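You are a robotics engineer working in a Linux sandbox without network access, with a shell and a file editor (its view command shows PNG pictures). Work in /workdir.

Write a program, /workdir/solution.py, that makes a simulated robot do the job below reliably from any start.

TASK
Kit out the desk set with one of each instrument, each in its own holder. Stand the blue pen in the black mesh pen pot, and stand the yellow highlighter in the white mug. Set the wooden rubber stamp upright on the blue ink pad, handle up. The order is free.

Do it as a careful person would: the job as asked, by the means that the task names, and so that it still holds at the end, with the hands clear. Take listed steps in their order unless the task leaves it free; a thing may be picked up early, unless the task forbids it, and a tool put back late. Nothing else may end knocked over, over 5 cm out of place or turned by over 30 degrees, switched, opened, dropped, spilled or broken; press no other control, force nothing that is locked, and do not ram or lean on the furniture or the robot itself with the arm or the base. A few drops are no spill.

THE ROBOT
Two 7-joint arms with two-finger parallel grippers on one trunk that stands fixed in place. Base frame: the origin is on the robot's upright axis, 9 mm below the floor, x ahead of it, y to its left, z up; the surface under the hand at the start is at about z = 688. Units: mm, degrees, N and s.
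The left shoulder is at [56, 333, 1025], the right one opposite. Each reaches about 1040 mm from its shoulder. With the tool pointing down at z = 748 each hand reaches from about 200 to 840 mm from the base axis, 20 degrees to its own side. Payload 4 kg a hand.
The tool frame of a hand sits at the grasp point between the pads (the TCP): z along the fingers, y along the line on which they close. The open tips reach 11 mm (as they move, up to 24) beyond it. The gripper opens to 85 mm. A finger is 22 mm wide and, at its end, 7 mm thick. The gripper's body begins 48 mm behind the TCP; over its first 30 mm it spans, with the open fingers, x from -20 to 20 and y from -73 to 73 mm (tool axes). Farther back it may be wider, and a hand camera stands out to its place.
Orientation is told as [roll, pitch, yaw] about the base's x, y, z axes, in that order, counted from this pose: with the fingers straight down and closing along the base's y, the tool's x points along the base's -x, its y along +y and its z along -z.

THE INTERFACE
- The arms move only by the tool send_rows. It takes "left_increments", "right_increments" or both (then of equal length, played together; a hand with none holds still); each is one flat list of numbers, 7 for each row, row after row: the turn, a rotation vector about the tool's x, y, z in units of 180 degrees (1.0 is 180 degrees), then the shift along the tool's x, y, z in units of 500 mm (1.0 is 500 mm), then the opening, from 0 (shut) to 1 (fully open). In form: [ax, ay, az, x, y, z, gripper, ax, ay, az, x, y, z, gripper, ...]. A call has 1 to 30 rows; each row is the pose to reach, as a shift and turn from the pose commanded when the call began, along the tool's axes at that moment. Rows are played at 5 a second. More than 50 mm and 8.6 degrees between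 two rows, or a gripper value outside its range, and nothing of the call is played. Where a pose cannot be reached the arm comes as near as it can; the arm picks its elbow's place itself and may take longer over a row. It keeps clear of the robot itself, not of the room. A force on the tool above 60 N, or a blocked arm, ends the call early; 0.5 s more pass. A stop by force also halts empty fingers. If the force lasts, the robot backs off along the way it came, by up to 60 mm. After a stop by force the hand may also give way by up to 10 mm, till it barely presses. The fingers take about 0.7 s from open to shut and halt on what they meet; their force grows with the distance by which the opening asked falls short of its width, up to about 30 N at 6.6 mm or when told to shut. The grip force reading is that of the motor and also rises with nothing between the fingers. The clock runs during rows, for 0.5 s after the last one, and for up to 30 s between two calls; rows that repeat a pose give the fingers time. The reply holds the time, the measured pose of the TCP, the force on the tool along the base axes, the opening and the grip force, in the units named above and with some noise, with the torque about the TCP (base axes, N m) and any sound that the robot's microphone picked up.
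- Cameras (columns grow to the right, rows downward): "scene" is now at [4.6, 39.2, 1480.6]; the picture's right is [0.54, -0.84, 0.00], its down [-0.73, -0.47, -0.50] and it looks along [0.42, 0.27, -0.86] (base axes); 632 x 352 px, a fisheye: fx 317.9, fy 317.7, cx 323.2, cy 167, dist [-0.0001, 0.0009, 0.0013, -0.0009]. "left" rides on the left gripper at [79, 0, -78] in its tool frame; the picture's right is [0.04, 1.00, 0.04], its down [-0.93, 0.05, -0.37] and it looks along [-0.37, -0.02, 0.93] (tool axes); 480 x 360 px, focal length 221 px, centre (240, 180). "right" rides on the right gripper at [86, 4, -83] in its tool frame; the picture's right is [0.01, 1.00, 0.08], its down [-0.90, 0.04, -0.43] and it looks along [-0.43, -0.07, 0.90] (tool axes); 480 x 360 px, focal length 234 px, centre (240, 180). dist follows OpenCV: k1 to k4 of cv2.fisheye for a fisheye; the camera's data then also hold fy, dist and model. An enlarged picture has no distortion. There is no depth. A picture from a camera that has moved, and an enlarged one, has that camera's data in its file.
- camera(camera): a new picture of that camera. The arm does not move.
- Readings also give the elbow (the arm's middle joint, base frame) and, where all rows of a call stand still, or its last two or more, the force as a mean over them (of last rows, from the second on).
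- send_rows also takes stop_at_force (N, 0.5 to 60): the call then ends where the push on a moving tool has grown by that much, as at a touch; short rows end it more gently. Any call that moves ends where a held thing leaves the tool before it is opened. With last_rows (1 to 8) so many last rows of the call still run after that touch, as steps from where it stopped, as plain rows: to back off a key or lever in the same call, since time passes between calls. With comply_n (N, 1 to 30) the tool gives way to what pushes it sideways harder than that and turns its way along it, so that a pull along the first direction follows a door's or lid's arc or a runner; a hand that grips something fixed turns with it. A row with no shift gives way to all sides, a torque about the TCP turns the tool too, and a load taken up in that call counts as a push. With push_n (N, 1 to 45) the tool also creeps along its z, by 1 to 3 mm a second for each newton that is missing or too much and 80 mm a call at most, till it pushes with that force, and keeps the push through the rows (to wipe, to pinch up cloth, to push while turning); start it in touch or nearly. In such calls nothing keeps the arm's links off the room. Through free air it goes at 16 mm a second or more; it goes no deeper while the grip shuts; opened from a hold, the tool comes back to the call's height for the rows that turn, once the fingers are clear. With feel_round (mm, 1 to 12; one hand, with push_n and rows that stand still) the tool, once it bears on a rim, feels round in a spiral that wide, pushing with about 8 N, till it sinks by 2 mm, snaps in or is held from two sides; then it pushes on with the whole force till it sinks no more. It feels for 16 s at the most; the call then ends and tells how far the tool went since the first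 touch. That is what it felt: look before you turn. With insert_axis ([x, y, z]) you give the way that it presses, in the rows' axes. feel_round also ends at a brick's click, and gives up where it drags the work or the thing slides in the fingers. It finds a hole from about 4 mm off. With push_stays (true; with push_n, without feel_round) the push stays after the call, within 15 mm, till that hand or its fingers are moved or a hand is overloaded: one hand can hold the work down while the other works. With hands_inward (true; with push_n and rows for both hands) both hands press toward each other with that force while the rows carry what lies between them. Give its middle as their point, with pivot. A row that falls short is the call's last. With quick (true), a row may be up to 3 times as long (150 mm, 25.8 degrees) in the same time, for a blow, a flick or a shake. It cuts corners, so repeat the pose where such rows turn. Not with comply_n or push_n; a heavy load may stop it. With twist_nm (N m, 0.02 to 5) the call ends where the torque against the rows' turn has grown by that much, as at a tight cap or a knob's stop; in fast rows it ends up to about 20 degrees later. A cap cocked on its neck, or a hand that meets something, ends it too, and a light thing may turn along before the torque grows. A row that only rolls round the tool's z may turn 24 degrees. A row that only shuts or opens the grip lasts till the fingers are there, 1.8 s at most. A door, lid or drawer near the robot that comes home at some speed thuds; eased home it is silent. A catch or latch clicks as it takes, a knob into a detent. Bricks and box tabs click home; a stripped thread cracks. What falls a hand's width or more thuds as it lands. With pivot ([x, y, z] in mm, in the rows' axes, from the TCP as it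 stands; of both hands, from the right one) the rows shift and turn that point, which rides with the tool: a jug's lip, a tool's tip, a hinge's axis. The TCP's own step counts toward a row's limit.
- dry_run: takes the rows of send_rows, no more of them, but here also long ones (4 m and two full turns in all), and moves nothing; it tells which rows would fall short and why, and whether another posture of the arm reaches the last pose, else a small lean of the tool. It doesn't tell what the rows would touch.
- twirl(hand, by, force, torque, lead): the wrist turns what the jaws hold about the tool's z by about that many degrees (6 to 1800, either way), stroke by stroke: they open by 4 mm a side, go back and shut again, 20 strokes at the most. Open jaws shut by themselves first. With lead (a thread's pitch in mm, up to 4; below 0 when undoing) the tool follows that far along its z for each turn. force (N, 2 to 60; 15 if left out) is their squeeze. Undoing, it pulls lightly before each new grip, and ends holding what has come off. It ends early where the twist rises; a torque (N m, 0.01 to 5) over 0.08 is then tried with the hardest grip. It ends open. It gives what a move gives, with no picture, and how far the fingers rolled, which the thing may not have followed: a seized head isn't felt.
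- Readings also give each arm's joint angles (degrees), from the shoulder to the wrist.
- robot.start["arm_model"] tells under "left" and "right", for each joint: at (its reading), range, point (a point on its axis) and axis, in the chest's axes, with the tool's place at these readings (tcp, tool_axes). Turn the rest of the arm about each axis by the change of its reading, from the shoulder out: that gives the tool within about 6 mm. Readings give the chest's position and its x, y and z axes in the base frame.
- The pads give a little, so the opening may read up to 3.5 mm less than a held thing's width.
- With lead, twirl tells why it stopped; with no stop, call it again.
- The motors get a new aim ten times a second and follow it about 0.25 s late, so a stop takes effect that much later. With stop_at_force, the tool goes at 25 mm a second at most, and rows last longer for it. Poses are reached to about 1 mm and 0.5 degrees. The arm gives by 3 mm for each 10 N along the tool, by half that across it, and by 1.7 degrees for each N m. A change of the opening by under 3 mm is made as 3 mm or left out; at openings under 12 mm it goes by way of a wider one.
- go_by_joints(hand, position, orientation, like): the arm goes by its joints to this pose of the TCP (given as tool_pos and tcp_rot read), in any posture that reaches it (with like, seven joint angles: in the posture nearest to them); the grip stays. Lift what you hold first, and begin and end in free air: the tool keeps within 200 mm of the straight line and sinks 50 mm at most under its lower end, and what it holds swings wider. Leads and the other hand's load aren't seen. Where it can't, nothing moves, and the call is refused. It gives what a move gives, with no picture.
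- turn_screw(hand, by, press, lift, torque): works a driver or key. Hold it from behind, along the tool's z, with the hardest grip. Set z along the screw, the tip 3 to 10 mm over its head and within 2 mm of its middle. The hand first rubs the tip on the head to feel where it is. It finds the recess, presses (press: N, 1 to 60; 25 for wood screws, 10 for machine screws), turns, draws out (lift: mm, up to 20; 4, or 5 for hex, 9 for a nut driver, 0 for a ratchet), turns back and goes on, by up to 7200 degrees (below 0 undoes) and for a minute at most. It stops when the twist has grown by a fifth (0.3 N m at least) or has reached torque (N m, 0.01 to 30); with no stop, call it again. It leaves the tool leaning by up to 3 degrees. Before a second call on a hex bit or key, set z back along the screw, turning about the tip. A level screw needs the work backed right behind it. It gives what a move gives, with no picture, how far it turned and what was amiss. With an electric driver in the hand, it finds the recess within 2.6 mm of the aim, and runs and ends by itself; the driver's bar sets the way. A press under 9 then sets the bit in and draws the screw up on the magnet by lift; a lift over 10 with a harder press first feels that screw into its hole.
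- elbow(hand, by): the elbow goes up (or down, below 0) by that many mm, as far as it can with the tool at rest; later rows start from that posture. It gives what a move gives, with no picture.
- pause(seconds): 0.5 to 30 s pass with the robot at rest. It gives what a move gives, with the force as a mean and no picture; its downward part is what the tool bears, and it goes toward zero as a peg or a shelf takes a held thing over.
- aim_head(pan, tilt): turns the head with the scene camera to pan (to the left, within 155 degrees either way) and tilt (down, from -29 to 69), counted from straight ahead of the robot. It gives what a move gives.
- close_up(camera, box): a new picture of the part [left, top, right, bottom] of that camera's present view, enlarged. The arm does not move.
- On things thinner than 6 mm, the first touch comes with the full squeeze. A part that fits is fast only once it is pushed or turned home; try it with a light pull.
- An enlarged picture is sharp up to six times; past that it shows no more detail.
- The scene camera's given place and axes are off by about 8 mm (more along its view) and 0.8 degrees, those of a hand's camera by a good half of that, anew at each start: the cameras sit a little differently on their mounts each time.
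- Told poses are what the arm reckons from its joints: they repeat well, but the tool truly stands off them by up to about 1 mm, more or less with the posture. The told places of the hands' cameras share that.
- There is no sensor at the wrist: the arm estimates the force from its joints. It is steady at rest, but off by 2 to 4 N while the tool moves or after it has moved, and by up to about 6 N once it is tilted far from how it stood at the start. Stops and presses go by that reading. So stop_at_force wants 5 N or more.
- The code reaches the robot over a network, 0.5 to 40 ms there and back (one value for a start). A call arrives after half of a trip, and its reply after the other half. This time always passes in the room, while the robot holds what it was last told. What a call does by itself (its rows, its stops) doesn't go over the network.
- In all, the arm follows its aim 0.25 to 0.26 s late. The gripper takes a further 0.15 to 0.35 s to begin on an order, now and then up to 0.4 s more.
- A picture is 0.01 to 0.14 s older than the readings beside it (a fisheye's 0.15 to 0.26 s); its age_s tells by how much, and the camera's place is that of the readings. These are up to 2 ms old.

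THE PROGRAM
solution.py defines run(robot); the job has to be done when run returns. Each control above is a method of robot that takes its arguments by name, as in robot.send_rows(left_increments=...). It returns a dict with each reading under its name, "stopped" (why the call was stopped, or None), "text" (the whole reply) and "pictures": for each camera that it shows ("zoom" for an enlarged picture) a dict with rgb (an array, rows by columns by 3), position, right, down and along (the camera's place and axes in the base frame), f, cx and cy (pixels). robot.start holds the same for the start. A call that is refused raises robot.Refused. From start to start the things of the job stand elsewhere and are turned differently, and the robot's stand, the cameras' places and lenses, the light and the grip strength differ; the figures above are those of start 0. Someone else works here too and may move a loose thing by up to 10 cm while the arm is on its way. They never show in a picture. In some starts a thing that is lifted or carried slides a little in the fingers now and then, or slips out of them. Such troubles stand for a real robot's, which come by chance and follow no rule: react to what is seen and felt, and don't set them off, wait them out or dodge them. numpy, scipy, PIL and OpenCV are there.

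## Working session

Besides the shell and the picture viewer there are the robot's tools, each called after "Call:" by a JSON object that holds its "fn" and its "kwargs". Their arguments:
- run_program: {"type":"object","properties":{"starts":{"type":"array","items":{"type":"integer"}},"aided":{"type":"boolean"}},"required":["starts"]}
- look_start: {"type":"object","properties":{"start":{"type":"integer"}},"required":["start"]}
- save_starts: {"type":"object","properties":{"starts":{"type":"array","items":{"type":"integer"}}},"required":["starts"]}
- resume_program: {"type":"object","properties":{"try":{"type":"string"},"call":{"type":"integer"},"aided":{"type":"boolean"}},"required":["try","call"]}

Start 0 reads:
time: 0.0
left_tool_pos: [420.5, 344.6, 1135.5]
left_tcp_rot: [0.0, 0.0, 0.0]
left_contact_force: [0.0, 0.0, 0.0]
left_moment: [0.0, 0.0, 0.0]
left_finger_gap: 85.3
left_grasp_force: 0.1
left_joint angles: [-54.7, 16.4, -70.3, 81.8, 15.4, 92.4, 165.8]
left_elbow: [117.0, 427.9, 1430.0]
right_tool_pos: [374.3, -37.8, 1113.2]
right_tcp_rot: [0.0, 0.0, 0.0]
right_contact_force: [0.0, 0.0, 0.0]
right_moment: [0.0, 0.0, 0.0]
right_finger_gap: 85.3
right_grasp_force: 0.1
right_joint angles: [42.2, 15.9, -0.8, 75.4, 0.2, 88.8, 137.1]
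right_elbow: [148.8, -257.1, 1430.1]
chest position: [0.0, -0.1, 1024.7]
chest axes: [[1.0, 0.0, 0.0], [0.0, 1.0, 0.0], [0.0, 0.0, 1.0]]
head pan, tilt: [32.9, 59.8]
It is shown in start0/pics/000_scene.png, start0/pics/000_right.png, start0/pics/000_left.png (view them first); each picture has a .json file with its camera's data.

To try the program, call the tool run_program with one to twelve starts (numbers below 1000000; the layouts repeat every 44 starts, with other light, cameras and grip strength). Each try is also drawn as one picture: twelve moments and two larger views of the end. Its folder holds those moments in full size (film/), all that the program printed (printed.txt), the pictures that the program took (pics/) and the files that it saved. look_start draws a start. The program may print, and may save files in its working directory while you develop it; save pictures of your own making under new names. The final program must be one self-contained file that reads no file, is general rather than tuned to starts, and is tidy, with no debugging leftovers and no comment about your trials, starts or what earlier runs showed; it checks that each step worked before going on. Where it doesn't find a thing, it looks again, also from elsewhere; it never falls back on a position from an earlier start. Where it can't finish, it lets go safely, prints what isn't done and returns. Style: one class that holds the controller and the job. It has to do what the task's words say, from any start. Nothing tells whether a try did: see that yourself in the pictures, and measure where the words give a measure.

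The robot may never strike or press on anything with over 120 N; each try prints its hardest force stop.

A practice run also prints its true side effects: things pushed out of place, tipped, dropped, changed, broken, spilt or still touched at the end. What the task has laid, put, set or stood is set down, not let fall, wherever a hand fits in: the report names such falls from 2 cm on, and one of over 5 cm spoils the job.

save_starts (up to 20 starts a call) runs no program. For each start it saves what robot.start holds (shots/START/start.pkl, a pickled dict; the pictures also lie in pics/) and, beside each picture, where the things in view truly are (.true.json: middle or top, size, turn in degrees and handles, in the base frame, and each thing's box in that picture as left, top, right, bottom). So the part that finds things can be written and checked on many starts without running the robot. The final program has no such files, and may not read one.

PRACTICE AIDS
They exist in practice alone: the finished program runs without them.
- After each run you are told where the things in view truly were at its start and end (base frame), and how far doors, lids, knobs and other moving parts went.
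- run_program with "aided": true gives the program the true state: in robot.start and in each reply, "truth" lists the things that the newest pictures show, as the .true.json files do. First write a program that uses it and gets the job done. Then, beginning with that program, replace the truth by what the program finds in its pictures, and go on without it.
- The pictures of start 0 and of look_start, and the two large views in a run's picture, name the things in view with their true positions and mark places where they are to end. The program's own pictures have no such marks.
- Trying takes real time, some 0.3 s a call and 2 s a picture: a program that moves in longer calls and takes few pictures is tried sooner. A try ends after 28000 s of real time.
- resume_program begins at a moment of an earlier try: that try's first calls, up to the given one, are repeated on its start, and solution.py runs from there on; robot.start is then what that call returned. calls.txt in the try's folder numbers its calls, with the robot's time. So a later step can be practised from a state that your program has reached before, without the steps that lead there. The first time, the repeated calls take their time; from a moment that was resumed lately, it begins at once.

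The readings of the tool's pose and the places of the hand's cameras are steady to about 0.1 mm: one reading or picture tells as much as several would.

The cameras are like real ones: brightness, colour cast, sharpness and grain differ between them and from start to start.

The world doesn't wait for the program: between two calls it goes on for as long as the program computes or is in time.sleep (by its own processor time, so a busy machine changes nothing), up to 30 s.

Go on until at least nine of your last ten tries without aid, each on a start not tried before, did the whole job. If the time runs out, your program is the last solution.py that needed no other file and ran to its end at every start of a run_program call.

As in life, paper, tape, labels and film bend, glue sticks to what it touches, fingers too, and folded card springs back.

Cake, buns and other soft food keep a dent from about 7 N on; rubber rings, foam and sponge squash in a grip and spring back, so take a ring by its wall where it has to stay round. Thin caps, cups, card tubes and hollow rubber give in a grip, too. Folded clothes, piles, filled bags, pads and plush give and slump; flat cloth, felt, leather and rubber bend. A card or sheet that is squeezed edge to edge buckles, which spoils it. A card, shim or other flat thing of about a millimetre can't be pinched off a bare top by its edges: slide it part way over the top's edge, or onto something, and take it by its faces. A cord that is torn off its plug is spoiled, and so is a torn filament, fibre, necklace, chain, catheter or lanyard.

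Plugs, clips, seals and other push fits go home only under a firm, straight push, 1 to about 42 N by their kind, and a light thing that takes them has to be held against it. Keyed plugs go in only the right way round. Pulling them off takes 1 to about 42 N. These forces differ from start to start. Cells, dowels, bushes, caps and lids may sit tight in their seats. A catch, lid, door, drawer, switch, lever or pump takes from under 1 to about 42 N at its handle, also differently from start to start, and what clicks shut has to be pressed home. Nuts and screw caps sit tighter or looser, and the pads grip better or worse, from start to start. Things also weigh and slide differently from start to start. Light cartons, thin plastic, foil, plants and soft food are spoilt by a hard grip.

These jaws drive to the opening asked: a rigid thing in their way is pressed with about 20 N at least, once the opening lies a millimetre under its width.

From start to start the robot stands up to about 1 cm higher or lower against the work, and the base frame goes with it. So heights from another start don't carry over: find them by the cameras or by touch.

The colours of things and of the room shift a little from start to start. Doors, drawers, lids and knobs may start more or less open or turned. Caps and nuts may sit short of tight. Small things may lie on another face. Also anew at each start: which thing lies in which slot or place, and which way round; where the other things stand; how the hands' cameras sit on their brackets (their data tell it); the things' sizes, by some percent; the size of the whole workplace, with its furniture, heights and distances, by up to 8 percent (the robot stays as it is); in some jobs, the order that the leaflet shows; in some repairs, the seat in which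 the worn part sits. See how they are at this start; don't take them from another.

```bash
cd /workdir; ls -laR . | head -50; cat start0/pics/*.json; nproc; python3 -c "import cv2, scipy, numpy; print(cv2.__version__, scipy.__version__, numpy.__version__)"; python3 --version; pip list 2>/dev/null
```

```text
.:
total 16
drwxr-xr-x  4 agent agent 4096 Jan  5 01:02 .
drwxr-xr-x 22 root  root  4096 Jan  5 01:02 ..
drwxr-xr-x  2 agent agent 4096 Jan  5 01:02 pics
drwxr-xr-x  3 agent agent 4096 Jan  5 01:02 start0

./pics:
total 8
drwxr-xr-x 2 agent agent 4096 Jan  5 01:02 .
drwxr-xr-x 4 agent agent 4096 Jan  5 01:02 ..

./start0:
total 12
drwxr-xr-x 3 agent agent 4096 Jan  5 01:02 .
drwxr-xr-x 4 agent agent 4096 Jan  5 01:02 ..
drwxr-xr-x 2 agent agent 4096 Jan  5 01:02 pics

./start0/pics:
total 752
drwxr-xr-x 2 agent agent   4096 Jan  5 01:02 .
drwxr-xr-x 3 agent agent   4096 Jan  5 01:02 ..
-rw-r--r-- 1 agent agent    196 Jan  1  1970 000_left.json
-rw-r--r-- 1 agent agent 191386 Jan  1  1970 000_left.png
-rw-r--r-- 1 agent agent    195 Jan  1  1970 000_right.json
-rw-r--r-- 1 agent agent 269799 Jan  1  1970 000_right.png
-rw-r--r-- 1 agent agent    270 Jan  1  1970 000_scene.json
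-rw-r--r-- 1 agent agent 283324 Jan  1  1970 000_scene.png
{"position": [341.1, 345.0, 1213.2], "right": [-0.0441, 0.9983, -0.0365], "down": [0.9266, 0.0545, 0.372], "along": [0.3733, -0.0175, -0.9275], "f": 220.9, "cx": 240.0, "cy": 180.0, "age_s": 0.03}{"position": [288.2, -34.2, 1196.6], "right": [-0.0115, 0.9967, -0.0795], "down": [0.9024, 0.0446, 0.4286], "along": [0.4308, -0.0669, -0.9], "f": 234.3, "cx": 240.0, "cy": 180.0, "age_s": 0.046}{"position": [4.6, 39.2, 1480.6], "right": [0.5435, -0.8394, 0.0], "down": [-0.7252, -0.4695, -0.5037], "along": [0.4228, 0.2737, -0.8639], "f": 317.9, "cx": 323.2, "cy": 167.0, "fy": 317.7, "dist": [-0.0001, 0.0009, 0.0013, -0.0009], "model": "fisheye", "age_s": 0.191}2
4.12.0 1.16.1 2.3.5
Python 3.13.15
```

View /workdir/start0/pics/000_scene.png

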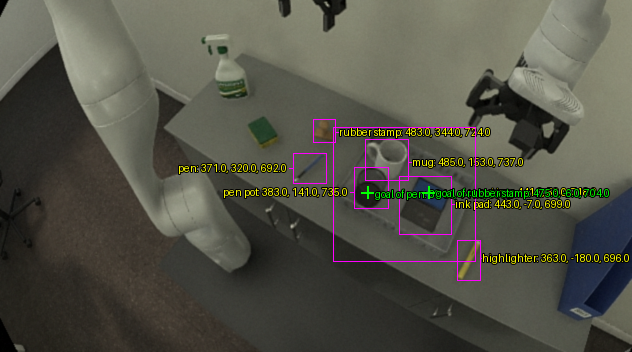

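View /workdir/start0/pics/000_right.png

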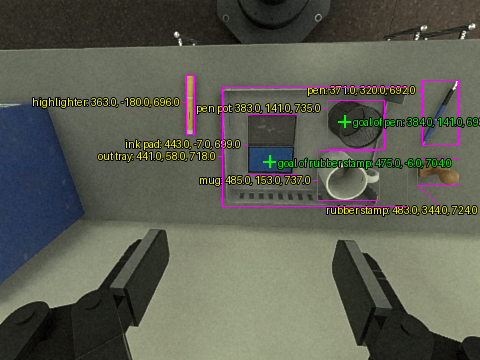

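View /workdir/start0/pics/000_left.png

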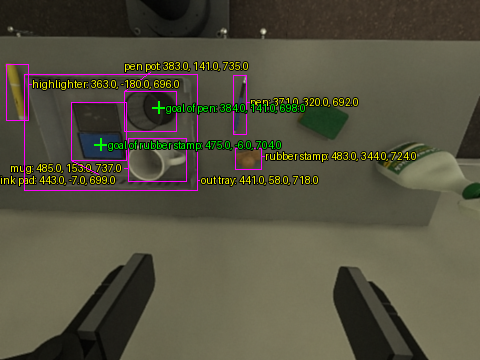

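Call:
{"fn": "save_starts", "kwargs": {"starts": [0,1,2,3,4,5,6,7,8,9,10,11,12,13,14,15,16,17,18,19]}}

```text
shots/0: start.pkl, pics/000_scene.true.json, pics/000_right.true.json, pics/000_left.true.json
shots/1: start.pkl, pics/000_scene.true.json, pics/000_right.true.json, pics/000_left.true.json
shots/2: start.pkl, pics/000_scene.true.json, pics/000_right.true.json, pics/000_left.true.json
shots/3: start.pkl, pics/000_scene.true.json, pics/000_right.true.json, pics/000_left.true.json
shots/4: start.pkl, pics/000_scene.true.json, pics/000_right.true.json, pics/000_left.true.json
shots/5: start.pkl, pics/000_scene.true.json, pics/000_right.true.json, pics/000_left.true.json
shots/6: start.pkl, pics/000_scene.true.json, pics/000_right.true.json, pics/000_left.true.json
shots/7: start.pkl, pics/000_scene.true.json, pics/000_right.true.json, pics/000_left.true.json
shots/8: start.pkl, pics/000_scene.true.json, pics/000_right.true.json, pics/000_left.true.json
shots/9: start.pkl, pics/000_scene.true.json, pics/000_right.true.json, pics/000_left.true.json
shots/10: start.pkl, pics/000_scene.true.json, pics/000_right.true.json, pics/000_left.true.json
shots/11: start.pkl, pics/000_scene.true.json, pics/000_right.true.json, pics/000_left.true.json
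shots/12: start.pkl, pics/000_scene.true.json, pics/000_right.true.json, pics/000_left.true.json
shots/13: start.pkl, pics/000_scene.true.json, pics/000_right.true.json, pics/000_left.true.json
shots/14: start.pkl, pics/000_scene.true.json, pics/000_right.true.json, pics/000_left.true.json
shots/15: start.pkl, pics/000_scene.true.json, pics/000_right.true.json, pics/000_left.true.json
shots/16: start.pkl, pics/000_scene.true.json, pics/000_right.true.json, pics/000_left.true.json
shots/17: start.pkl, pics/000_scene.true.json, pics/000_right.true.json, pics/000_left.true.json
shots/18: start.pkl, pics/000_scene.true.json, pics/000_right.true.json, pics/000_left.true.json
shots/19: start.pkl, pics/000_scene.true.json, pics/000_right.true.json, pics/000_left.true.json
```

```bash
cd /workdir; ls -R shots/0; for f in shots/0/pics/*.true.json; do echo $f; cat $f; echo; done; python3 -c "
import pickle
d=pickle.load(open('shots/0/start.pkl','rb'))
for k,v in d.items():
    if k=='pictures':
        for c,p in v.items(): print(c,{a:(b if a!='rgb' else b.shape) for a,b in p.items()})
    else: print(k,repr(v))
"
```

```text
shots/0:
pics
start.pkl

shots/0/pics:
000_left.json
000_left.png
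000_left.true.json
000_right.json
000_right.png
000_right.true.json
000_scene.json
000_scene.png
000_scene.true.json
shots/0/pics/000_left.true.json
{"time_s": 0.0, "things": [{"name": "pen", "centre": [371.0, 320.0, 692.0], "size": [127.0, 11.0, 9.0], "yaw": 170.0, "tilt": 0, "foot_top_z": [688.0, 697.0], "box": [233, 75, 246, 134]}, {"name": "pen pot", "centre": [383.0, 141.0, 735.0], "size": [71.0, 71.0, 87.0], "yaw": 91.0, "tilt": 0, "foot_top_z": [691.0, 779.0], "box": [124, 91, 176, 131]}, {"name": "highlighter", "centre": [363.0, -180.0, 696.0], "size": [116.0, 16.0, 16.0], "yaw": 175.0, "tilt": 0, "foot_top_z": [688.0, 704.0], "box": [6, 64, 28, 120]}, {"name": "mug", "centre": [485.0, 153.0, 737.0], "size": [110.0, 74.0, 90.0], "yaw": 93.0, "tilt": 0, "foot_top_z": [691.0, 782.0], "handles": [[482.0, 203.0, 744.0]], "box": [128, 138, 186, 181]}, {"name": "rubber stamp", "centre": [483.0, 344.0, 724.0], "size": [58.0, 29.0, 73.0], "yaw": 106.0, "tilt": 0, "foot_top_z": [688.0, 760.0], "handles": [[483.0, 344.0, 744.0]], "box": [235, 148, 261, 169]}, {"name": "ink pad", "top": [475.0, -6.0, 704.0], "size": [89.0, 53.0], "yaw": 91.0}, {"name": "ink pad", "centre": [443.0, -7.0, 699.0], "size": [102.0, 130.0, 14.0], "yaw": 91.0, "tilt": 0, "foot_top_z": [691.0, 706.0], "box": [71, 102, 126, 160]}, {"name": "out tray", "centre": [441.0, 58.0, 718.0], "size": [236.0, 320.0, 60.0], "yaw": -179.0, "tilt": 0, "foot_top_z": [688.0, 748.0], "box": [24, 74, 197, 190]}]}
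shots/0/pics/000_right.true.json
{"time_s": 0.0, "things": [{"name": "pen", "centre": [371.0, 320.0, 692.0], "size": [127.0, 11.0, 9.0], "yaw": 170.0, "tilt": 0, "foot_top_z": [688.0, 697.0], "box": [422, 80, 458, 145]}, {"name": "pen pot", "centre": [383.0, 141.0, 735.0], "size": [71.0, 71.0, 87.0], "yaw": 91.0, "tilt": 0, "foot_top_z": [691.0, 779.0], "box": [327, 100, 384, 149]}, {"name": "highlighter", "centre": [363.0, -180.0, 696.0], "size": [116.0, 16.0, 16.0], "yaw": 175.0, "tilt": 0, "foot_top_z": [688.0, 704.0], "box": [186, 75, 194, 134]}, {"name": "mug", "centre": [485.0, 153.0, 737.0], "size": [110.0, 74.0, 90.0], "yaw": 93.0, "tilt": 0, "foot_top_z": [691.0, 782.0], "handles": [[482.0, 203.0, 744.0]], "box": [317, 150, 379, 200]}, {"name": "rubber stamp", "centre": [483.0, 344.0, 724.0], "size": [58.0, 29.0, 73.0], "yaw": 106.0, "tilt": 0, "foot_top_z": [688.0, 760.0], "handles": [[483.0, 344.0, 744.0]], "box": [417, 159, 459, 185]}, {"name": "ink pad", "top": [475.0, -6.0, 704.0], "size": [89.0, 53.0], "yaw": 91.0}, {"name": "ink pad", "centre": [443.0, -7.0, 699.0], "size": [102.0, 130.0, 14.0], "yaw": 91.0, "tilt": 0, "foot_top_z": [691.0, 706.0], "box": [247, 114, 297, 174]}, {"name": "out tray", "centre": [441.0, 58.0, 718.0], "size": [236.0, 320.0, 60.0], "yaw": -179.0, "tilt": 0, "foot_top_z": [688.0, 748.0], "box": [222, 87, 407, 206]}]}
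shots/0/pics/000_scene.true.json
{"time_s": 0.0, "things": [{"name": "pen", "centre": [371.0, 320.0, 692.0], "size": [127.0, 11.0, 9.0], "yaw": 170.0, "tilt": 0, "foot_top_z": [688.0, 697.0], "box": [293, 153, 326, 183]}, {"name": "pen pot", "centre": [383.0, 141.0, 735.0], "size": [71.0, 71.0, 87.0], "yaw": 91.0, "tilt": 0, "foot_top_z": [691.0, 779.0], "box": [354, 167, 388, 208]}, {"name": "highlighter", "centre": [363.0, -180.0, 696.0], "size": [116.0, 16.0, 16.0], "yaw": 175.0, "tilt": 0, "foot_top_z": [688.0, 704.0], "box": [457, 240, 480, 280]}, {"name": "mug", "centre": [485.0, 153.0, 737.0], "size": [110.0, 74.0, 90.0], "yaw": 93.0, "tilt": 0, "foot_top_z": [691.0, 782.0], "handles": [[482.0, 203.0, 744.0]], "box": [365, 139, 408, 180]}, {"name": "rubber stamp", "centre": [483.0, 344.0, 724.0], "size": [58.0, 29.0, 73.0], "yaw": 106.0, "tilt": 0, "foot_top_z": [688.0, 760.0], "handles": [[483.0, 344.0, 744.0]], "box": [313, 119, 335, 142]}, {"name": "ink pad", "top": [475.0, -6.0, 704.0], "size": [89.0, 53.0], "yaw": 91.0}, {"name": "ink pad", "centre": [443.0, -7.0, 699.0], "size": [102.0, 130.0, 14.0], "yaw": 91.0, "tilt": 0, "foot_top_z": [691.0, 706.0], "box": [399, 176, 451, 234]}, {"name": "out tray", "centre": [441.0, 58.0, 718.0], "size": [236.0, 320.0, 60.0], "yaw": -179.0, "tilt": 0, "foot_top_z": [688.0, 748.0], "box": [333, 127, 475, 261]}]}
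stopped None
text 'time: 0.0\nleft_tool_pos: [420.5, 344.6, 1135.5]\nleft_tcp_rot: [0.0, 0.0, 0.0]\nleft_contact_force: [0.0, 0.0, 0.0]\nleft_moment: [0.0, 0.0, 0.0]\nleft_finger_gap: 85.3\nleft_grasp_force: 0.1\nleft_joint angles: [-54.7, 16.4, -70.3, 81.8, 15.4, 92.4, 165.8]\nleft_elbow: [117.0, 427.9, 1430.0]\nright_tool_pos: [374.3, -37.8, 1113.2]\nright_tcp_rot: [0.0, 0.0, 0.0]\nright_contact_force: [0.0, 0.0, 0.0]\nright_moment: [0.0, 0.0, 0.0]\nright_finger_gap: 85.3\nright_grasp_force: 0.1\nright_joint angles: [42.2, 15.9, -0.8, 75.4, 0.2, 88.8, 137.1]\nright_elbow: [148.8, -257.1, 1430.1]\nchest position: [0.0, -0.1, 1024.7]\nchest axes: [[1.0, 0.0, 0.0], [0.0, 1.0, 0.0], [0.0, 0.0, 1.0]]\nhead pan, tilt: [32.9, 59.8]'
time 0.0
left_tool_pos [420.5, 344.6, 1135.5]
left_tcp_rot [0.0, 0.0, 0.0]
left_contact_force [0.0, 0.0, 0.0]
left_moment [0.0, 0.0, 0.0]
left_finger_gap 85.3
left_grasp_force 0.1
left_joint angles [-54.7, 16.4, -70.3, 81.8, 15.4, 92.4, 165.8]
left_elbow [117.0, 427.9, 1430.0]
right_tool_pos [374.3, -37.8, 1113.2]
right_tcp_rot [0.0, 0.0, 0.0]
right_contact_force [0.0, 0.0, 0.0]
right_moment [0.0, 0.0, 0.0]
right_finger_gap 85.3
right_grasp_force 0.1
right_joint angles [42.2, 15.9, -0.8, 75.4, 0.2, 88.8, 137.1]
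right_elbow [148.8, -257.1, 1430.1]
chest position [0.0, -0.1, 1024.7]
chest axes [[1.0, 0.0, 0.0], [0.0, 1.0, 0.0], [0.0, 0.0, 1.0]]
head pan, tilt [32.9, 59.8]
scene {'position': array([   4.6,   39.2, 1480.6]), 'right': array([ 0.5435, -0.8394,  0.    ]), 'down': array([-0.7252, -0.4695, -0.5037]), 'along': array([ 0.4228,  0.2737, -0.8639]), 'f': 317.9, 'cx': 323.2, 'cy': 167.0, 'fy': 317.7, 'dist': array([-0.0001,  0.0009,  0.0013, -0.0009]), 'model': 'fisheye', 'age_s': 0.191, 'rgb': (352, 632, 3)}
right {'position': array([ 288.2,  -34.2, 1196.6]), 'right': array([-0.0115,  0.9967, -0.0795]), 'down': array([0.9024, 0.0446, 0.4286]), 'along': array([ 0.4308, -0.0669, -0.9   ]), 'f': 234.3, 'cx': 240.0, 'cy': 180.0, 'age_s': 0.046, 'rgb': (360, 480, 3)}
left {'position': array([ 341.1,  345. , 1213.2]), 'right': array([-0.0441,  0.9983, -0.0365]), 'down': array([0.9266, 0.0545, 0.372 ]), 'along': array([ 0.3733, -0.0175, -0.9275]), 'f': 220.9, 'cx': 240.0, 'cy': 180.0, 'age_s': 0.03, 'rgb': (360, 480, 3)}
arm_model {'left': {'at': [-54.71, 16.36, -70.3, 81.84, 15.41, 92.38, 165.84], 'range': [[-175.0, 175.0], [-126.0, 126.0], [-175.0, 175.0], [2.0, 145.0], [-175.0, 175.0], [-117.0, 117.0], [-175.0, 175.0]], 'point': [[60.0, 330.0, -128.4], [55.6, 333.1, 0.0], [84.7, 385.2, 201.9], [117.3, 427.6, 405.4], [317.7, 370.7, 415.9], [420.2, 344.7, 420.4], [420.3, 344.5, 252.9]], 'axis': [[0.0, 0.0, -1.0], [-0.8163, 0.5777, 0.0], [0.1628, 0.23, 0.9595], [0.2467, 0.9321, -0.2653], [0.9688, -0.2443, 0.0422], [0.2446, 0.9696, 0.0002], [0.0007, 0.0, -1.0]], 'slides': [False, False, False, False, False, False, False], 'tcp': [420.4, 344.5, 110.9], 'tool_axes': [[-1.0, -0.0001, -0.0007], [-0.0001, 1.0, 0.0], [0.0007, 0.0, -1.0]]}, 'right': {'at': [42.18, 15.86, -0.75, 75.36, 0.19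, 88.77, 137.07], 'range': [[-175.0, 175.0], [-126.0, 126.0], [-175.0, 175.0], [2.0, 145.0], [-175.0, 175.0], [-117.0, 117.0], [-175.0, 175.0]], 'point': [[60.0, -330.0, -128.4], [63.6, -334.0, 0.0], [110.5, -300.1, 202.4], [148.8, -256.8, 404.8], [297.1, -110.2, 400.3], [374.5, -38.0, 398.1], [374.4, -37.8, 230.6]], 'axis': [[0.0, 0.0, 1.0], [-0.6715, 0.741, 0.0], [-0.2026, -0.1836, -0.9619], [-0.6808, 0.7324, 0.0036], [-0.7322, -0.6807, 0.0213], [-0.6809, 0.7324, 0.0002], [0.0001, -0.0002, 1.0]], 'slides': [False, False, False, False, False, False, False], 'tcp': [374.4, -37.8, 88.6], 'tool_axes': [[-1.0, 0.0003, 0.0001], [0.0003, 1.0, 0.0002], [-0.0001, 0.0002, -1.0]]}}
```

```bash
cd /workdir; mkdir -p dev; cat > dev/summ.py <<'E'
import json,glob,pickle,sys,os
import numpy as np
for s in sorted(int(x) for x in os.listdir('shots')):
    d=pickle.load(open(f'shots/{s}/start.pkl','rb'))
    T={}
    for f in glob.glob(f'shots/{s}/pics/*.true.json'):
        for t in json.load(open(f))['things']:
            T[t['name']+('_top' if 'top' in t else '')]=t
    print('==',s,d['left_tool_pos'],d['right_tool_pos'],d['left_tcp_rot'],d['right_tcp_rot'],d['head pan, tilt'],d['chest position'])
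    for k in sorted(T):
        t=T[k]; print('   ',k,t.get('centre',t.get('top')),t['size'],t['yaw'],t.get('tilt'),t.get('foot_top_z'),t.get('handles',''))
E
python3 dev/summ.py
cat > dev/mont.py <<'E'
import cv2,numpy as np,sys
def mont(files,cols,out,scale=1):
    ims=[cv2.imread(f) if isinstance(f,str) else f for f in files]
    h=max(i.shape[0] for i in ims);w=max(i.shape[1] for i in ims)
    rows=(len(ims)+cols-1)//cols
    M=np.zeros((rows*h,cols*w,3),np.uint8)
    for k,i in enumerate(ims):
        M[k//cols*h:k//cols*h+i.shape[0],k%cols*w:k%cols*w+i.shape[1]]=i
    if scale!=1: M=cv2.resize(M,None,fx=scale,fy=scale,interpolation=cv2.INTER_AREA if scale<1 else cv2.INTER_CUBIC)
    cv2.imwrite(out,M)
if __name__=='__main__':
    mont(sys.argv[4:],int(sys.argv[2]),sys.argv[1],float(sys.argv[3]))
E
python3 dev/mont.py dev/m1.png 3 1 $(for i in 0 1 2 3 4 5 6 7 8 9 10 11; do echo shots/$i/pics/000_scene.png; done)
```

```text
== 0 [420.5, 344.6, 1135.5] [374.3, -37.8, 1113.2] [0.0, 0.0, 0.0] [0.0, 0.0, 0.0] [32.9, 59.8] [0.0, -0.1, 1024.7]
    highlighter [363.0, -180.0, 696.0] [116.0, 16.0, 16.0] 175.0 0 [688.0, 704.0] 
    ink pad [443.0, -7.0, 699.0] [102.0, 130.0, 14.0] 91.0 0 [691.0, 706.0] 
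    ink pad_top [475.0, -6.0, 704.0] [89.0, 53.0] 91.0 None None 
    mug [485.0, 153.0, 737.0] [110.0, 74.0, 90.0] 93.0 0 [691.0, 782.0] [[482.0, 203.0, 744.0]]
    out tray [441.0, 58.0, 718.0] [236.0, 320.0, 60.0] -179.0 0 [688.0, 748.0] 
    pen [371.0, 320.0, 692.0] [127.0, 11.0, 9.0] 170.0 0 [688.0, 697.0] 
    pen pot [383.0, 141.0, 735.0] [71.0, 71.0, 87.0] 91.0 0 [691.0, 779.0] 
    rubber stamp [483.0, 344.0, 724.0] [58.0, 29.0, 73.0] 106.0 0 [688.0, 760.0] [[483.0, 344.0, 744.0]]
== 1 [464.9, 281.7, 1076.0] [505.2, -200.7, 1028.4] [0.0, 0.0, 0.0] [0.0, 0.0, -0.1] [23.5, 54.0] [-0.1, 0.0, 1024.7]
    highlighter [581.0, -399.0, 707.0] [119.0, 16.0, 17.0] 133.0 0 [698.0, 715.0] 
    ink pad [539.0, -61.0, 710.0] [106.0, 130.0, 15.0] 81.0 0 [702.0, 717.0] 
    ink pad_top [571.0, -66.0, 715.0] [93.0, 53.0] 81.0 None None 
    mug [613.0, 97.0, 749.0] [113.0, 76.0, 93.0] 81.0 0 [702.0, 795.0] [[621.0, 148.0, 757.0]]
    out tray [549.0, 8.0, 731.0] [254.0, 344.0, 65.0] 171.0 0 [698.0, 763.0] 
    pen [482.0, 376.0, 704.0] [144.0, 12.0, 10.0] -40.0 0 [698.0, 709.0] 
    pen pot [503.0, 106.0, 752.0] [81.0, 81.0, 99.0] 81.0 0 [702.0, 802.0] 
    rubber stamp [666.0, 235.0, 736.0] [60.0, 31.0, 76.0] -136.0 0 [698.0, 774.0] [[666.0, 235.0, 757.0]]Traceback (most recent call last):
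  File "/workdir/dev/summ.py", line 11, in <module>
    t=T[k]; print('   ',k,t.get('centre',t.get('top')),t['size'],t['yaw'],t.get('tilt'),t.get('foot_top_z'),t.get('handles',''))
                                                       ~^^^^^^^^
KeyError: 'size'
```

View /workdir/dev/m1.png

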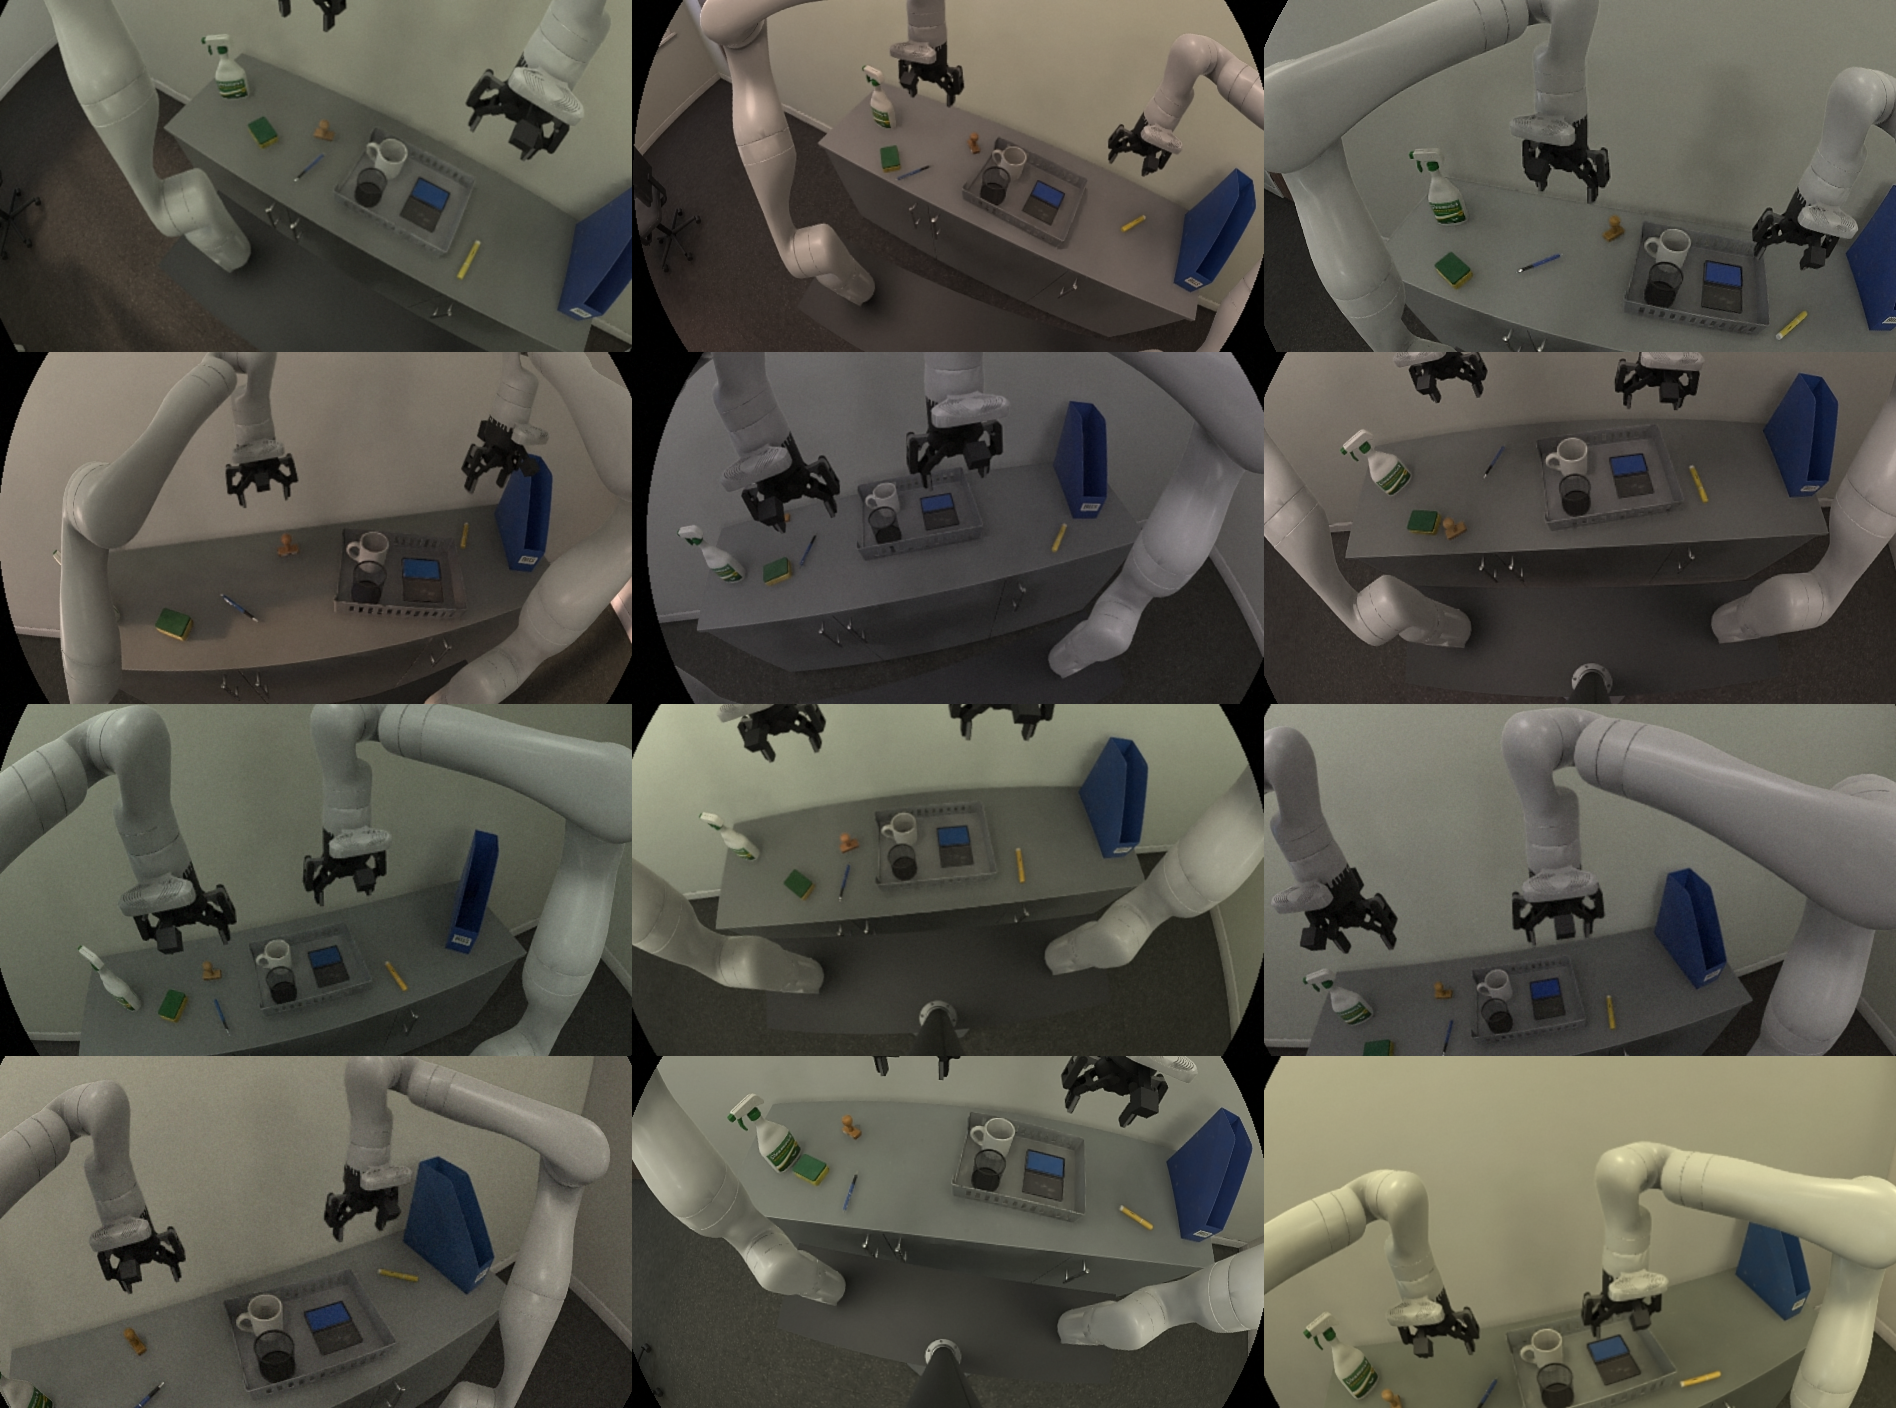

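```bash
cd /workdir; cat > dev/summ.py <<'E'
import json,glob,pickle,sys,os
import numpy as np
for s in sorted(int(x) for x in os.listdir('shots')):
    if len(sys.argv)>1 and s<int(sys.argv[1]): continue
    d=pickle.load(open(f'shots/{s}/start.pkl','rb'))
    T={}
    for f in glob.glob(f'shots/{s}/pics/*.true.json'):
        for t in json.load(open(f))['things']:
            T[t['name']+('_top' if 'top' in t else '')]=t
    I=lambda v:','.join(str(int(x)) for x in v)
    o=f"{s} L{I(d['left_tool_pos'])} R{I(d['right_tool_pos'])}"
    for k in sorted(T):
        t=T[k]
        if 'size' not in t: o+=f' |{t}'; continue
        if k=='ink pad': continue
        o+=f" |{k[:5]} {I(t.get('centre',t.get('top')))} s{I(t['size'])} y{int(t['yaw'])}"+(f" TILT{t['tilt']}" if t.get('tilt') else '')
    print(o)
E
python3 dev/summ.py
python3 dev/mont.py dev/m1.png 4 1 $(for i in 1 2 3 4 5 8; do echo shots/$i/pics/000_right.png shots/$i/pics/000_left.png; done)
```

```text
0 L420,344,1135 R374,-37,1113 |highl 363,-180,696 s116,16,16 y175 |ink p 475,-6,704 s89,53 y91 |mug 485,153,737 s110,74,90 y93 |out t 441,58,718 s236,320,60 y-179 |pen 371,320,692 s127,11,9 y170 |pen p 383,141,735 s71,71,87 y91 |rubbe 483,344,724 s58,29,73 y106
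1 L464,281,1076 R505,-200,1028 |highl 581,-399,707 s119,16,17 y133 |ink p 571,-66,715 s93,53 y81 |mug 613,97,749 s113,76,93 y81 |out t 549,8,731 s254,344,65 y171 |pen 482,376,704 s144,12,10 y-40 |pen p 503,106,752 s81,81,99 y81 |rubbe 666,235,736 s60,31,76 y-136 |{'name': 'sponge', 'centre': [493.0, 481.0, 714.0], 'corners': [[440.0, 478.0, 702.0], [475.0, 431.0, 702.0], [545.0, 484.0, 715.0], [510.0, 530.0, 702.0]], 'top_z': 729.0, 'box': [313, 113, 362, 165]} |{'name': 'surface cleaner trigger', 'centre': [658.0, 640.0, 917.0], 'handles': [[659.0, 647.0, 912.0]], 'moves': 'turns', 'axis': [-0.98, 0.21, 0.0], 'pivot': [657.0, 636.0, 939.0], 'now': -0.0, 'shut_open': [0.0, 20.0], 'box': [454, 260, 480, 279]}
2 L403,220,1165 R423,-178,1110 |highl 496,-377,784 s130,18,18 y-44 |ink p 610,-153,796 s102,62 y94 |mug 612,30,830 s123,83,101 y94 |out t 565,-80,811 s278,377,71 y-176 |pen 479,365,781 s148,13,10 y139 |pen p 493,13,831 s84,84,102 y94 |rubbe 663,198,817 s67,34,84 y148
3 L542,-35,1088 R378,-465,1169 |highl 557,-688,771 s126,17,17 y139 |ink p 470,-455,780 s107,62 y68 |mug 550,-298,815 s119,80,98 y68 |out t 462,-373,796 s268,363,68 y158 |pen 486,99,767 s152,13,11 y-139 |pen p 440,-261,818 s85,85,105 y68 |rubbe 658,-79,803 s65,33,82 y-90
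4 L356,119,1181 R351,-134,1183 |highl 410,-505,769 s119,16,17 y130 |ink p 684,-171,780 s99,57 y83 |mug 727,10,811 s113,76,93 y83 |pen 655,304,766 s150,13,11 y-28 |pen p 604,19,817 s85,85,104 y83 |rubbe 840,422,801 s65,33,82 y84
5 L477,258,1056 R442,-125,1041 |highl 459,-315,712 s121,17,17 y-169 |ink p 518,-115,720 s89,54 y99 |mug 509,58,755 s115,77,94 y99 |out t 474,-49,737 s263,356,67 y-171 |pen 553,285,708 s135,12,9 y157 |pen p 398,33,754 s76,76,93 y99 |rubbe 326,368,741 s60,30,75 y120 |{'name': 'sponge', 'centre': [352.0, 474.0, 719.0], 'corners': [[319.0, 434.0, 706.0], [376.0, 429.0, 706.0], [385.0, 514.0, 720.0], [328.0, 520.0, 706.0]], 'top_z': 734.0, 'box': [328, 20, 401, 69]} |surfa 496,614,833 s107,56,259 y-43 |{'name': 'surface cleaner trigger', 'centre': [470.0, 638.0, 920.0], 'handles': [[465.0, 642.0, 915.0]], 'moves': 'turns', 'axis': [-0.68, -0.73, 0.0], 'pivot': [473.0, 635.0, 942.0], 'now': -0.0, 'shut_open': [0.0, 20.0]}
6 L364,92,1142 R426,-171,1117 |highl 453,-355,697 s111,15,15 y-173 |ink p 585,-171,706 s86,53 y90 |mug 598,-14,736 s105,71,86 y93 |out t 552,-106,719 s236,319,60 y-180 |pen 468,173,694 s134,12,9 y-166 |pen p 497,-21,739 s76,76,93 y90 |rubbe 613,189,726 s59,30,74 y86
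7 L404,218,1146 R354,-125,1182 |highl 347,-280,688 s109,15,15 y176 |ink p 457,-89,697 s85,53 y91 |mug 468,71,727 s103,70,85 y91 |pen 337,248,685 s129,11,9 y167 |pen p 363,63,729 s73,73,89 y93 |rubbe 457,235,717 s58,29,72 y110
8 L365,279,1176 R372,-53,1142 |highl 431,-192,686 s112,15,16 y172 |ink p 549,-5,695 s85,55 y92 |mug 556,154,725 s106,71,87 y95 |pen 422,311,682 s133,11,9 y171 |pen p 452,143,727 s75,75,92 y92 |rubbe 576,338,714 s58,30,73 y87
9 L450,91,1124 R445,-311,1121 |highl 565,-558,771 s131,18,18 y-131 |ink p 505,-283,780 s105,59 y88 |mug 530,-99,817 s124,83,102 y88 |out t 471,-204,798 s281,381,72 y178 |pen 407,260,768 s160,14,11 y-55 |pen p 409,-103,822 s90,90,110 y88 |rubbe 589,262,803 s65,33,82 y-152
10 L357,117,1188 R334,-172,1186 |highl 401,-527,778 s128,18,18 y-112 |ink p 519,-215,788 s107,61 y86 |mug 545,-39,823 s122,82,100 y86 |out t 486,-139,804 s270,365,69 y176 |pen 336,335,774 s142,12,10 y0 |pen p 429,-40,823 s80,80,98 y86 |rubbe 548,404,811 s66,34,83 y-118
11 L430,160,1089 R426,-172,1089 |highl 425,-424,798 s124,17,17 y-93 |ink p 603,-208,811 s95,61 y96 |mug 601,-17,843 s117,79,96 y96 |out t 556,-132,827 s291,394,74 y-174 |pen 506,156,795 s149,13,10 y150 |pen p 477,-38,846 s84,84,103 y96 |rubbe 487,418,832 s66,34,83 y-161 |{'name': 'sponge', 'centre': [410.0, 370.0, 807.0], 'corners': [[360.0, 398.0, 793.0], [403.0, 313.0, 793.0], [460.0, 342.0, 793.0], [417.0, 427.0, 808.0]], 'top_z': 824.0, 'box': [334, 61, 418, 134]} |{'name': 'surface cleaner trigger', 'centre': [525.0, 566.0, 1031.0], 'handles': [[518.0, 569.0, 1025.0]], 'moves': 'turns', 'axis': [-0.52, -0.85, 0.0], 'pivot': [528.0, 563.0, 1055.0], 'now': -0.0, 'shut_open': [0.0, 20.0]}
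12 L420,185,1132 R447,-104,1130 |highl 652,-274,673 s107,15,15 y-175 |ink p 758,-43,682 s88,53 y96 |mug 751,100,710 s101,68,83 y99 |pen 596,241,670 s126,11,9 y170 |pen p 658,82,713 s71,71,87 y98 |rubbe 746,304,702 s57,29,72 y115
13 L428,165,1134 R402,-221,1134 |highl 321,-356,762 s116,16,16 y170 |ink p 481,-141,773 s92,64 y90 |mug 492,24,803 s110,74,90 y90 |out t 442,-72,786 s251,339,64 y180 |pen 350,234,759 s141,12,10 y171 |pen p 384,17,806 s79,79,97 y90 |rubbe 497,212,794 s64,32,80 y83 |{'name': 'surface cleaner trigger', 'centre': [482.0, 581.0, 985.0], 'handles': [[476.0, 583.0, 980.0]], 'moves': 'turns', 'axis': [-0.36, -0.93, 0.0], 'pivot': [486.0, 579.0, 1009.0], 'now': -0.0, 'shut_open': [0.0, 20.0]}
14 L407,212,1130 R359,-113,1163 |highl 436,-444,773 s120,16,17 y48 |ink p 563,-27,784 s100,56 y92 |mug 569,137,815 s114,77,93 y92 |out t 525,40,797 s249,337,63 y-178 |pen 654,354,770 s152,13,11 y101 |pen p 462,125,821 s85,85,105 y92 |rubbe 410,330,805 s64,33,81 y-160
15 L418,191,1103 R438,-136,1100 |highl 535,-458,775 s139,19,19 y-94 |ink p 564,-79,783 s102,62 y88 |mug 582,94,824 s132,89,108 y88 |out t 527,-7,799 s261,353,66 y178 |pen 639,237,771 s144,12,10 y-167 |pen p 469,87,819 s81,81,99 y88 |rubbe 720,376,807 s66,34,83 y-146 |{'name': 'sponge', 'centre': [501.0, 432.0, 783.0], 'corners': [[458.0, 468.0, 769.0], [484.0, 377.0, 769.0], [545.0, 395.0, 769.0], [519.0, 486.0, 783.0]], 'top_z': 799.0, 'box': [322, 121, 379, 169]} |{'name': 'surface cleaner trigger', 'centre': [532.0, 603.0, 1004.0], 'handles': [[529.0, 609.0, 999.0]], 'moves': 'turns', 'axis': [-0.92, -0.4, 0.0], 'pivot': [534.0, 599.0, 1028.0], 'now': -0.0, 'shut_open': [0.0, 20.0]}
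16 L357,117,1176 R408,-211,1156 |highl 304,-399,714 s109,15,15 y163 |ink p 472,-203,723 s90,56 y83 |mug 507,-35,753 s103,70,85 y86 |out t 446,-127,740 s263,356,67 y173 |pen 401,154,711 s146,13,10 y157 |pen p 396,-26,760 s82,82,100 y84 |rubbe 519,130,743 s59,30,75 y86
17 L368,75,1185 R384,-253,1190 |highl 425,-571,795 s129,18,18 y38 |ink p 533,-219,805 s97,60 y91 |mug 548,-38,841 s123,83,101 y91 |out t 495,-144,822 s276,373,70 y-179 |pen 569,150,792 s147,13,10 y-111 |pen p 429,-47,842 s83,83,102 y91 |rubbe 452,317,828 s66,34,83 y-1
18 L442,125,1130 R385,-251,1139 |highl 369,-584,770 s123,17,17 y-155 |ink p 505,-168,781 s98,58 y92 |mug 515,8,813 s117,79,96 y92 |out t 466,-96,796 s267,362,68 y-178 |pen 493,231,767 s158,14,11 y-31 |pen p 400,-5,820 s89,89,109 y92 |rubbe 675,204,802 s65,33,81 y54
19 L485,346,1071 R445,-115,1122 |highl 582,-263,752 s125,17,17 y33 |ink p 588,-25,762 s93,58 y105 |mug 559,144,796 s118,80,97 y105 |out t 535,34,777 s261,353,67 y-165 |pen 485,473,749 s153,13,11 y121 |pen p 452,108,800 s86,86,105 y105 |rubbe 321,293,783 s64,32,80 y-168 |{'name': 'sponge', 'centre': [361.0, 476.0, 760.0], 'corners': [[321.0, 515.0, 747.0], [340.0, 425.0, 747.0], [400.0, 437.0, 761.0], [381.0, 527.0, 773.0]], 'top_z': 776.0, 'box': [287, 0, 365, 58]} |surfa 529,647,882 s114,60,277 y-123
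```

View /workdir/dev/m1.png

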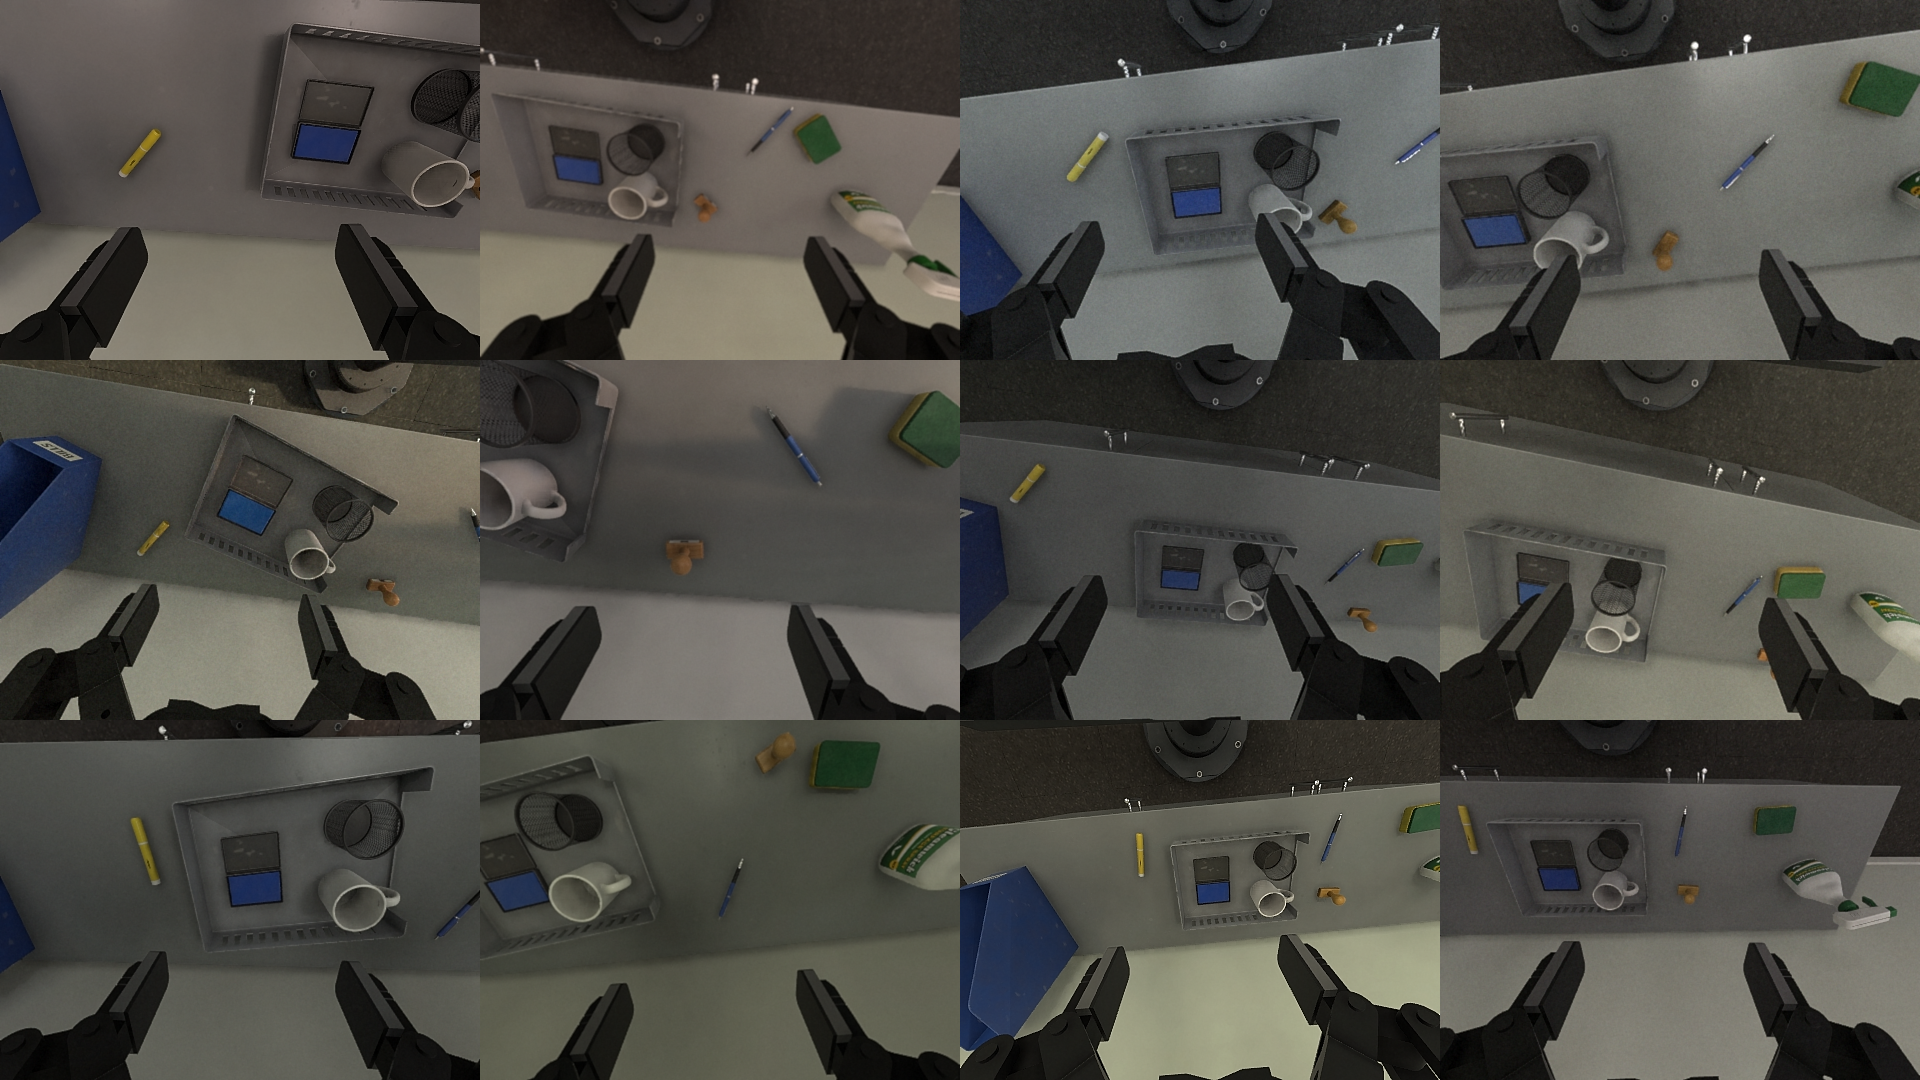

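Call:
{"fn": "save_starts", "kwargs": {"starts": [20,21,22,23,24,25,26,27,28,29,30,31,44,45,47,48,89,92]}}

```text
shots/20: start.pkl, pics/000_scene.true.json, pics/000_right.true.json, pics/000_left.true.json
shots/21: start.pkl, pics/000_scene.true.json, pics/000_right.true.json, pics/000_left.true.json
shots/22: start.pkl, pics/000_scene.true.json, pics/000_right.true.json, pics/000_left.true.json
shots/23: start.pkl, pics/000_scene.true.json, pics/000_right.true.json, pics/000_left.true.json
shots/24: start.pkl, pics/000_scene.true.json, pics/000_right.true.json, pics/000_left.true.json
shots/25: start.pkl, pics/000_scene.true.json, pics/000_right.true.json, pics/000_left.true.json
shots/26: start.pkl, pics/000_scene.true.json, pics/000_right.true.json, pics/000_left.true.json
shots/27: start.pkl, pics/000_scene.true.json, pics/000_right.true.json, pics/000_left.true.json
shots/28: start.pkl, pics/000_scene.true.json, pics/000_right.true.json, pics/000_left.true.json
shots/29: start.pkl, pics/000_scene.true.json, pics/000_right.true.json, pics/000_left.true.json
shots/30: start.pkl, pics/000_scene.true.json, pics/000_right.true.json, pics/000_left.true.json
shots/31: start.pkl, pics/000_scene.true.json, pics/000_right.true.json, pics/000_left.true.json
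shots/44: start.pkl, pics/000_scene.true.json, pics/000_right.true.json, pics/000_left.true.json
shots/45: start.pkl, pics/000_scene.true.json, pics/000_right.true.json, pics/000_left.true.json
shots/47: start.pkl, pics/000_scene.true.json, pics/000_right.true.json, pics/000_left.true.json
shots/48: start.pkl, pics/000_scene.true.json, pics/000_right.true.json, pics/000_left.true.json
shots/89: start.pkl, pics/000_scene.true.json, pics/000_right.true.json, pics/000_left.true.json
shots/92: start.pkl, pics/000_scene.true.json, pics/000_right.true.json, pics/000_left.true.json
```

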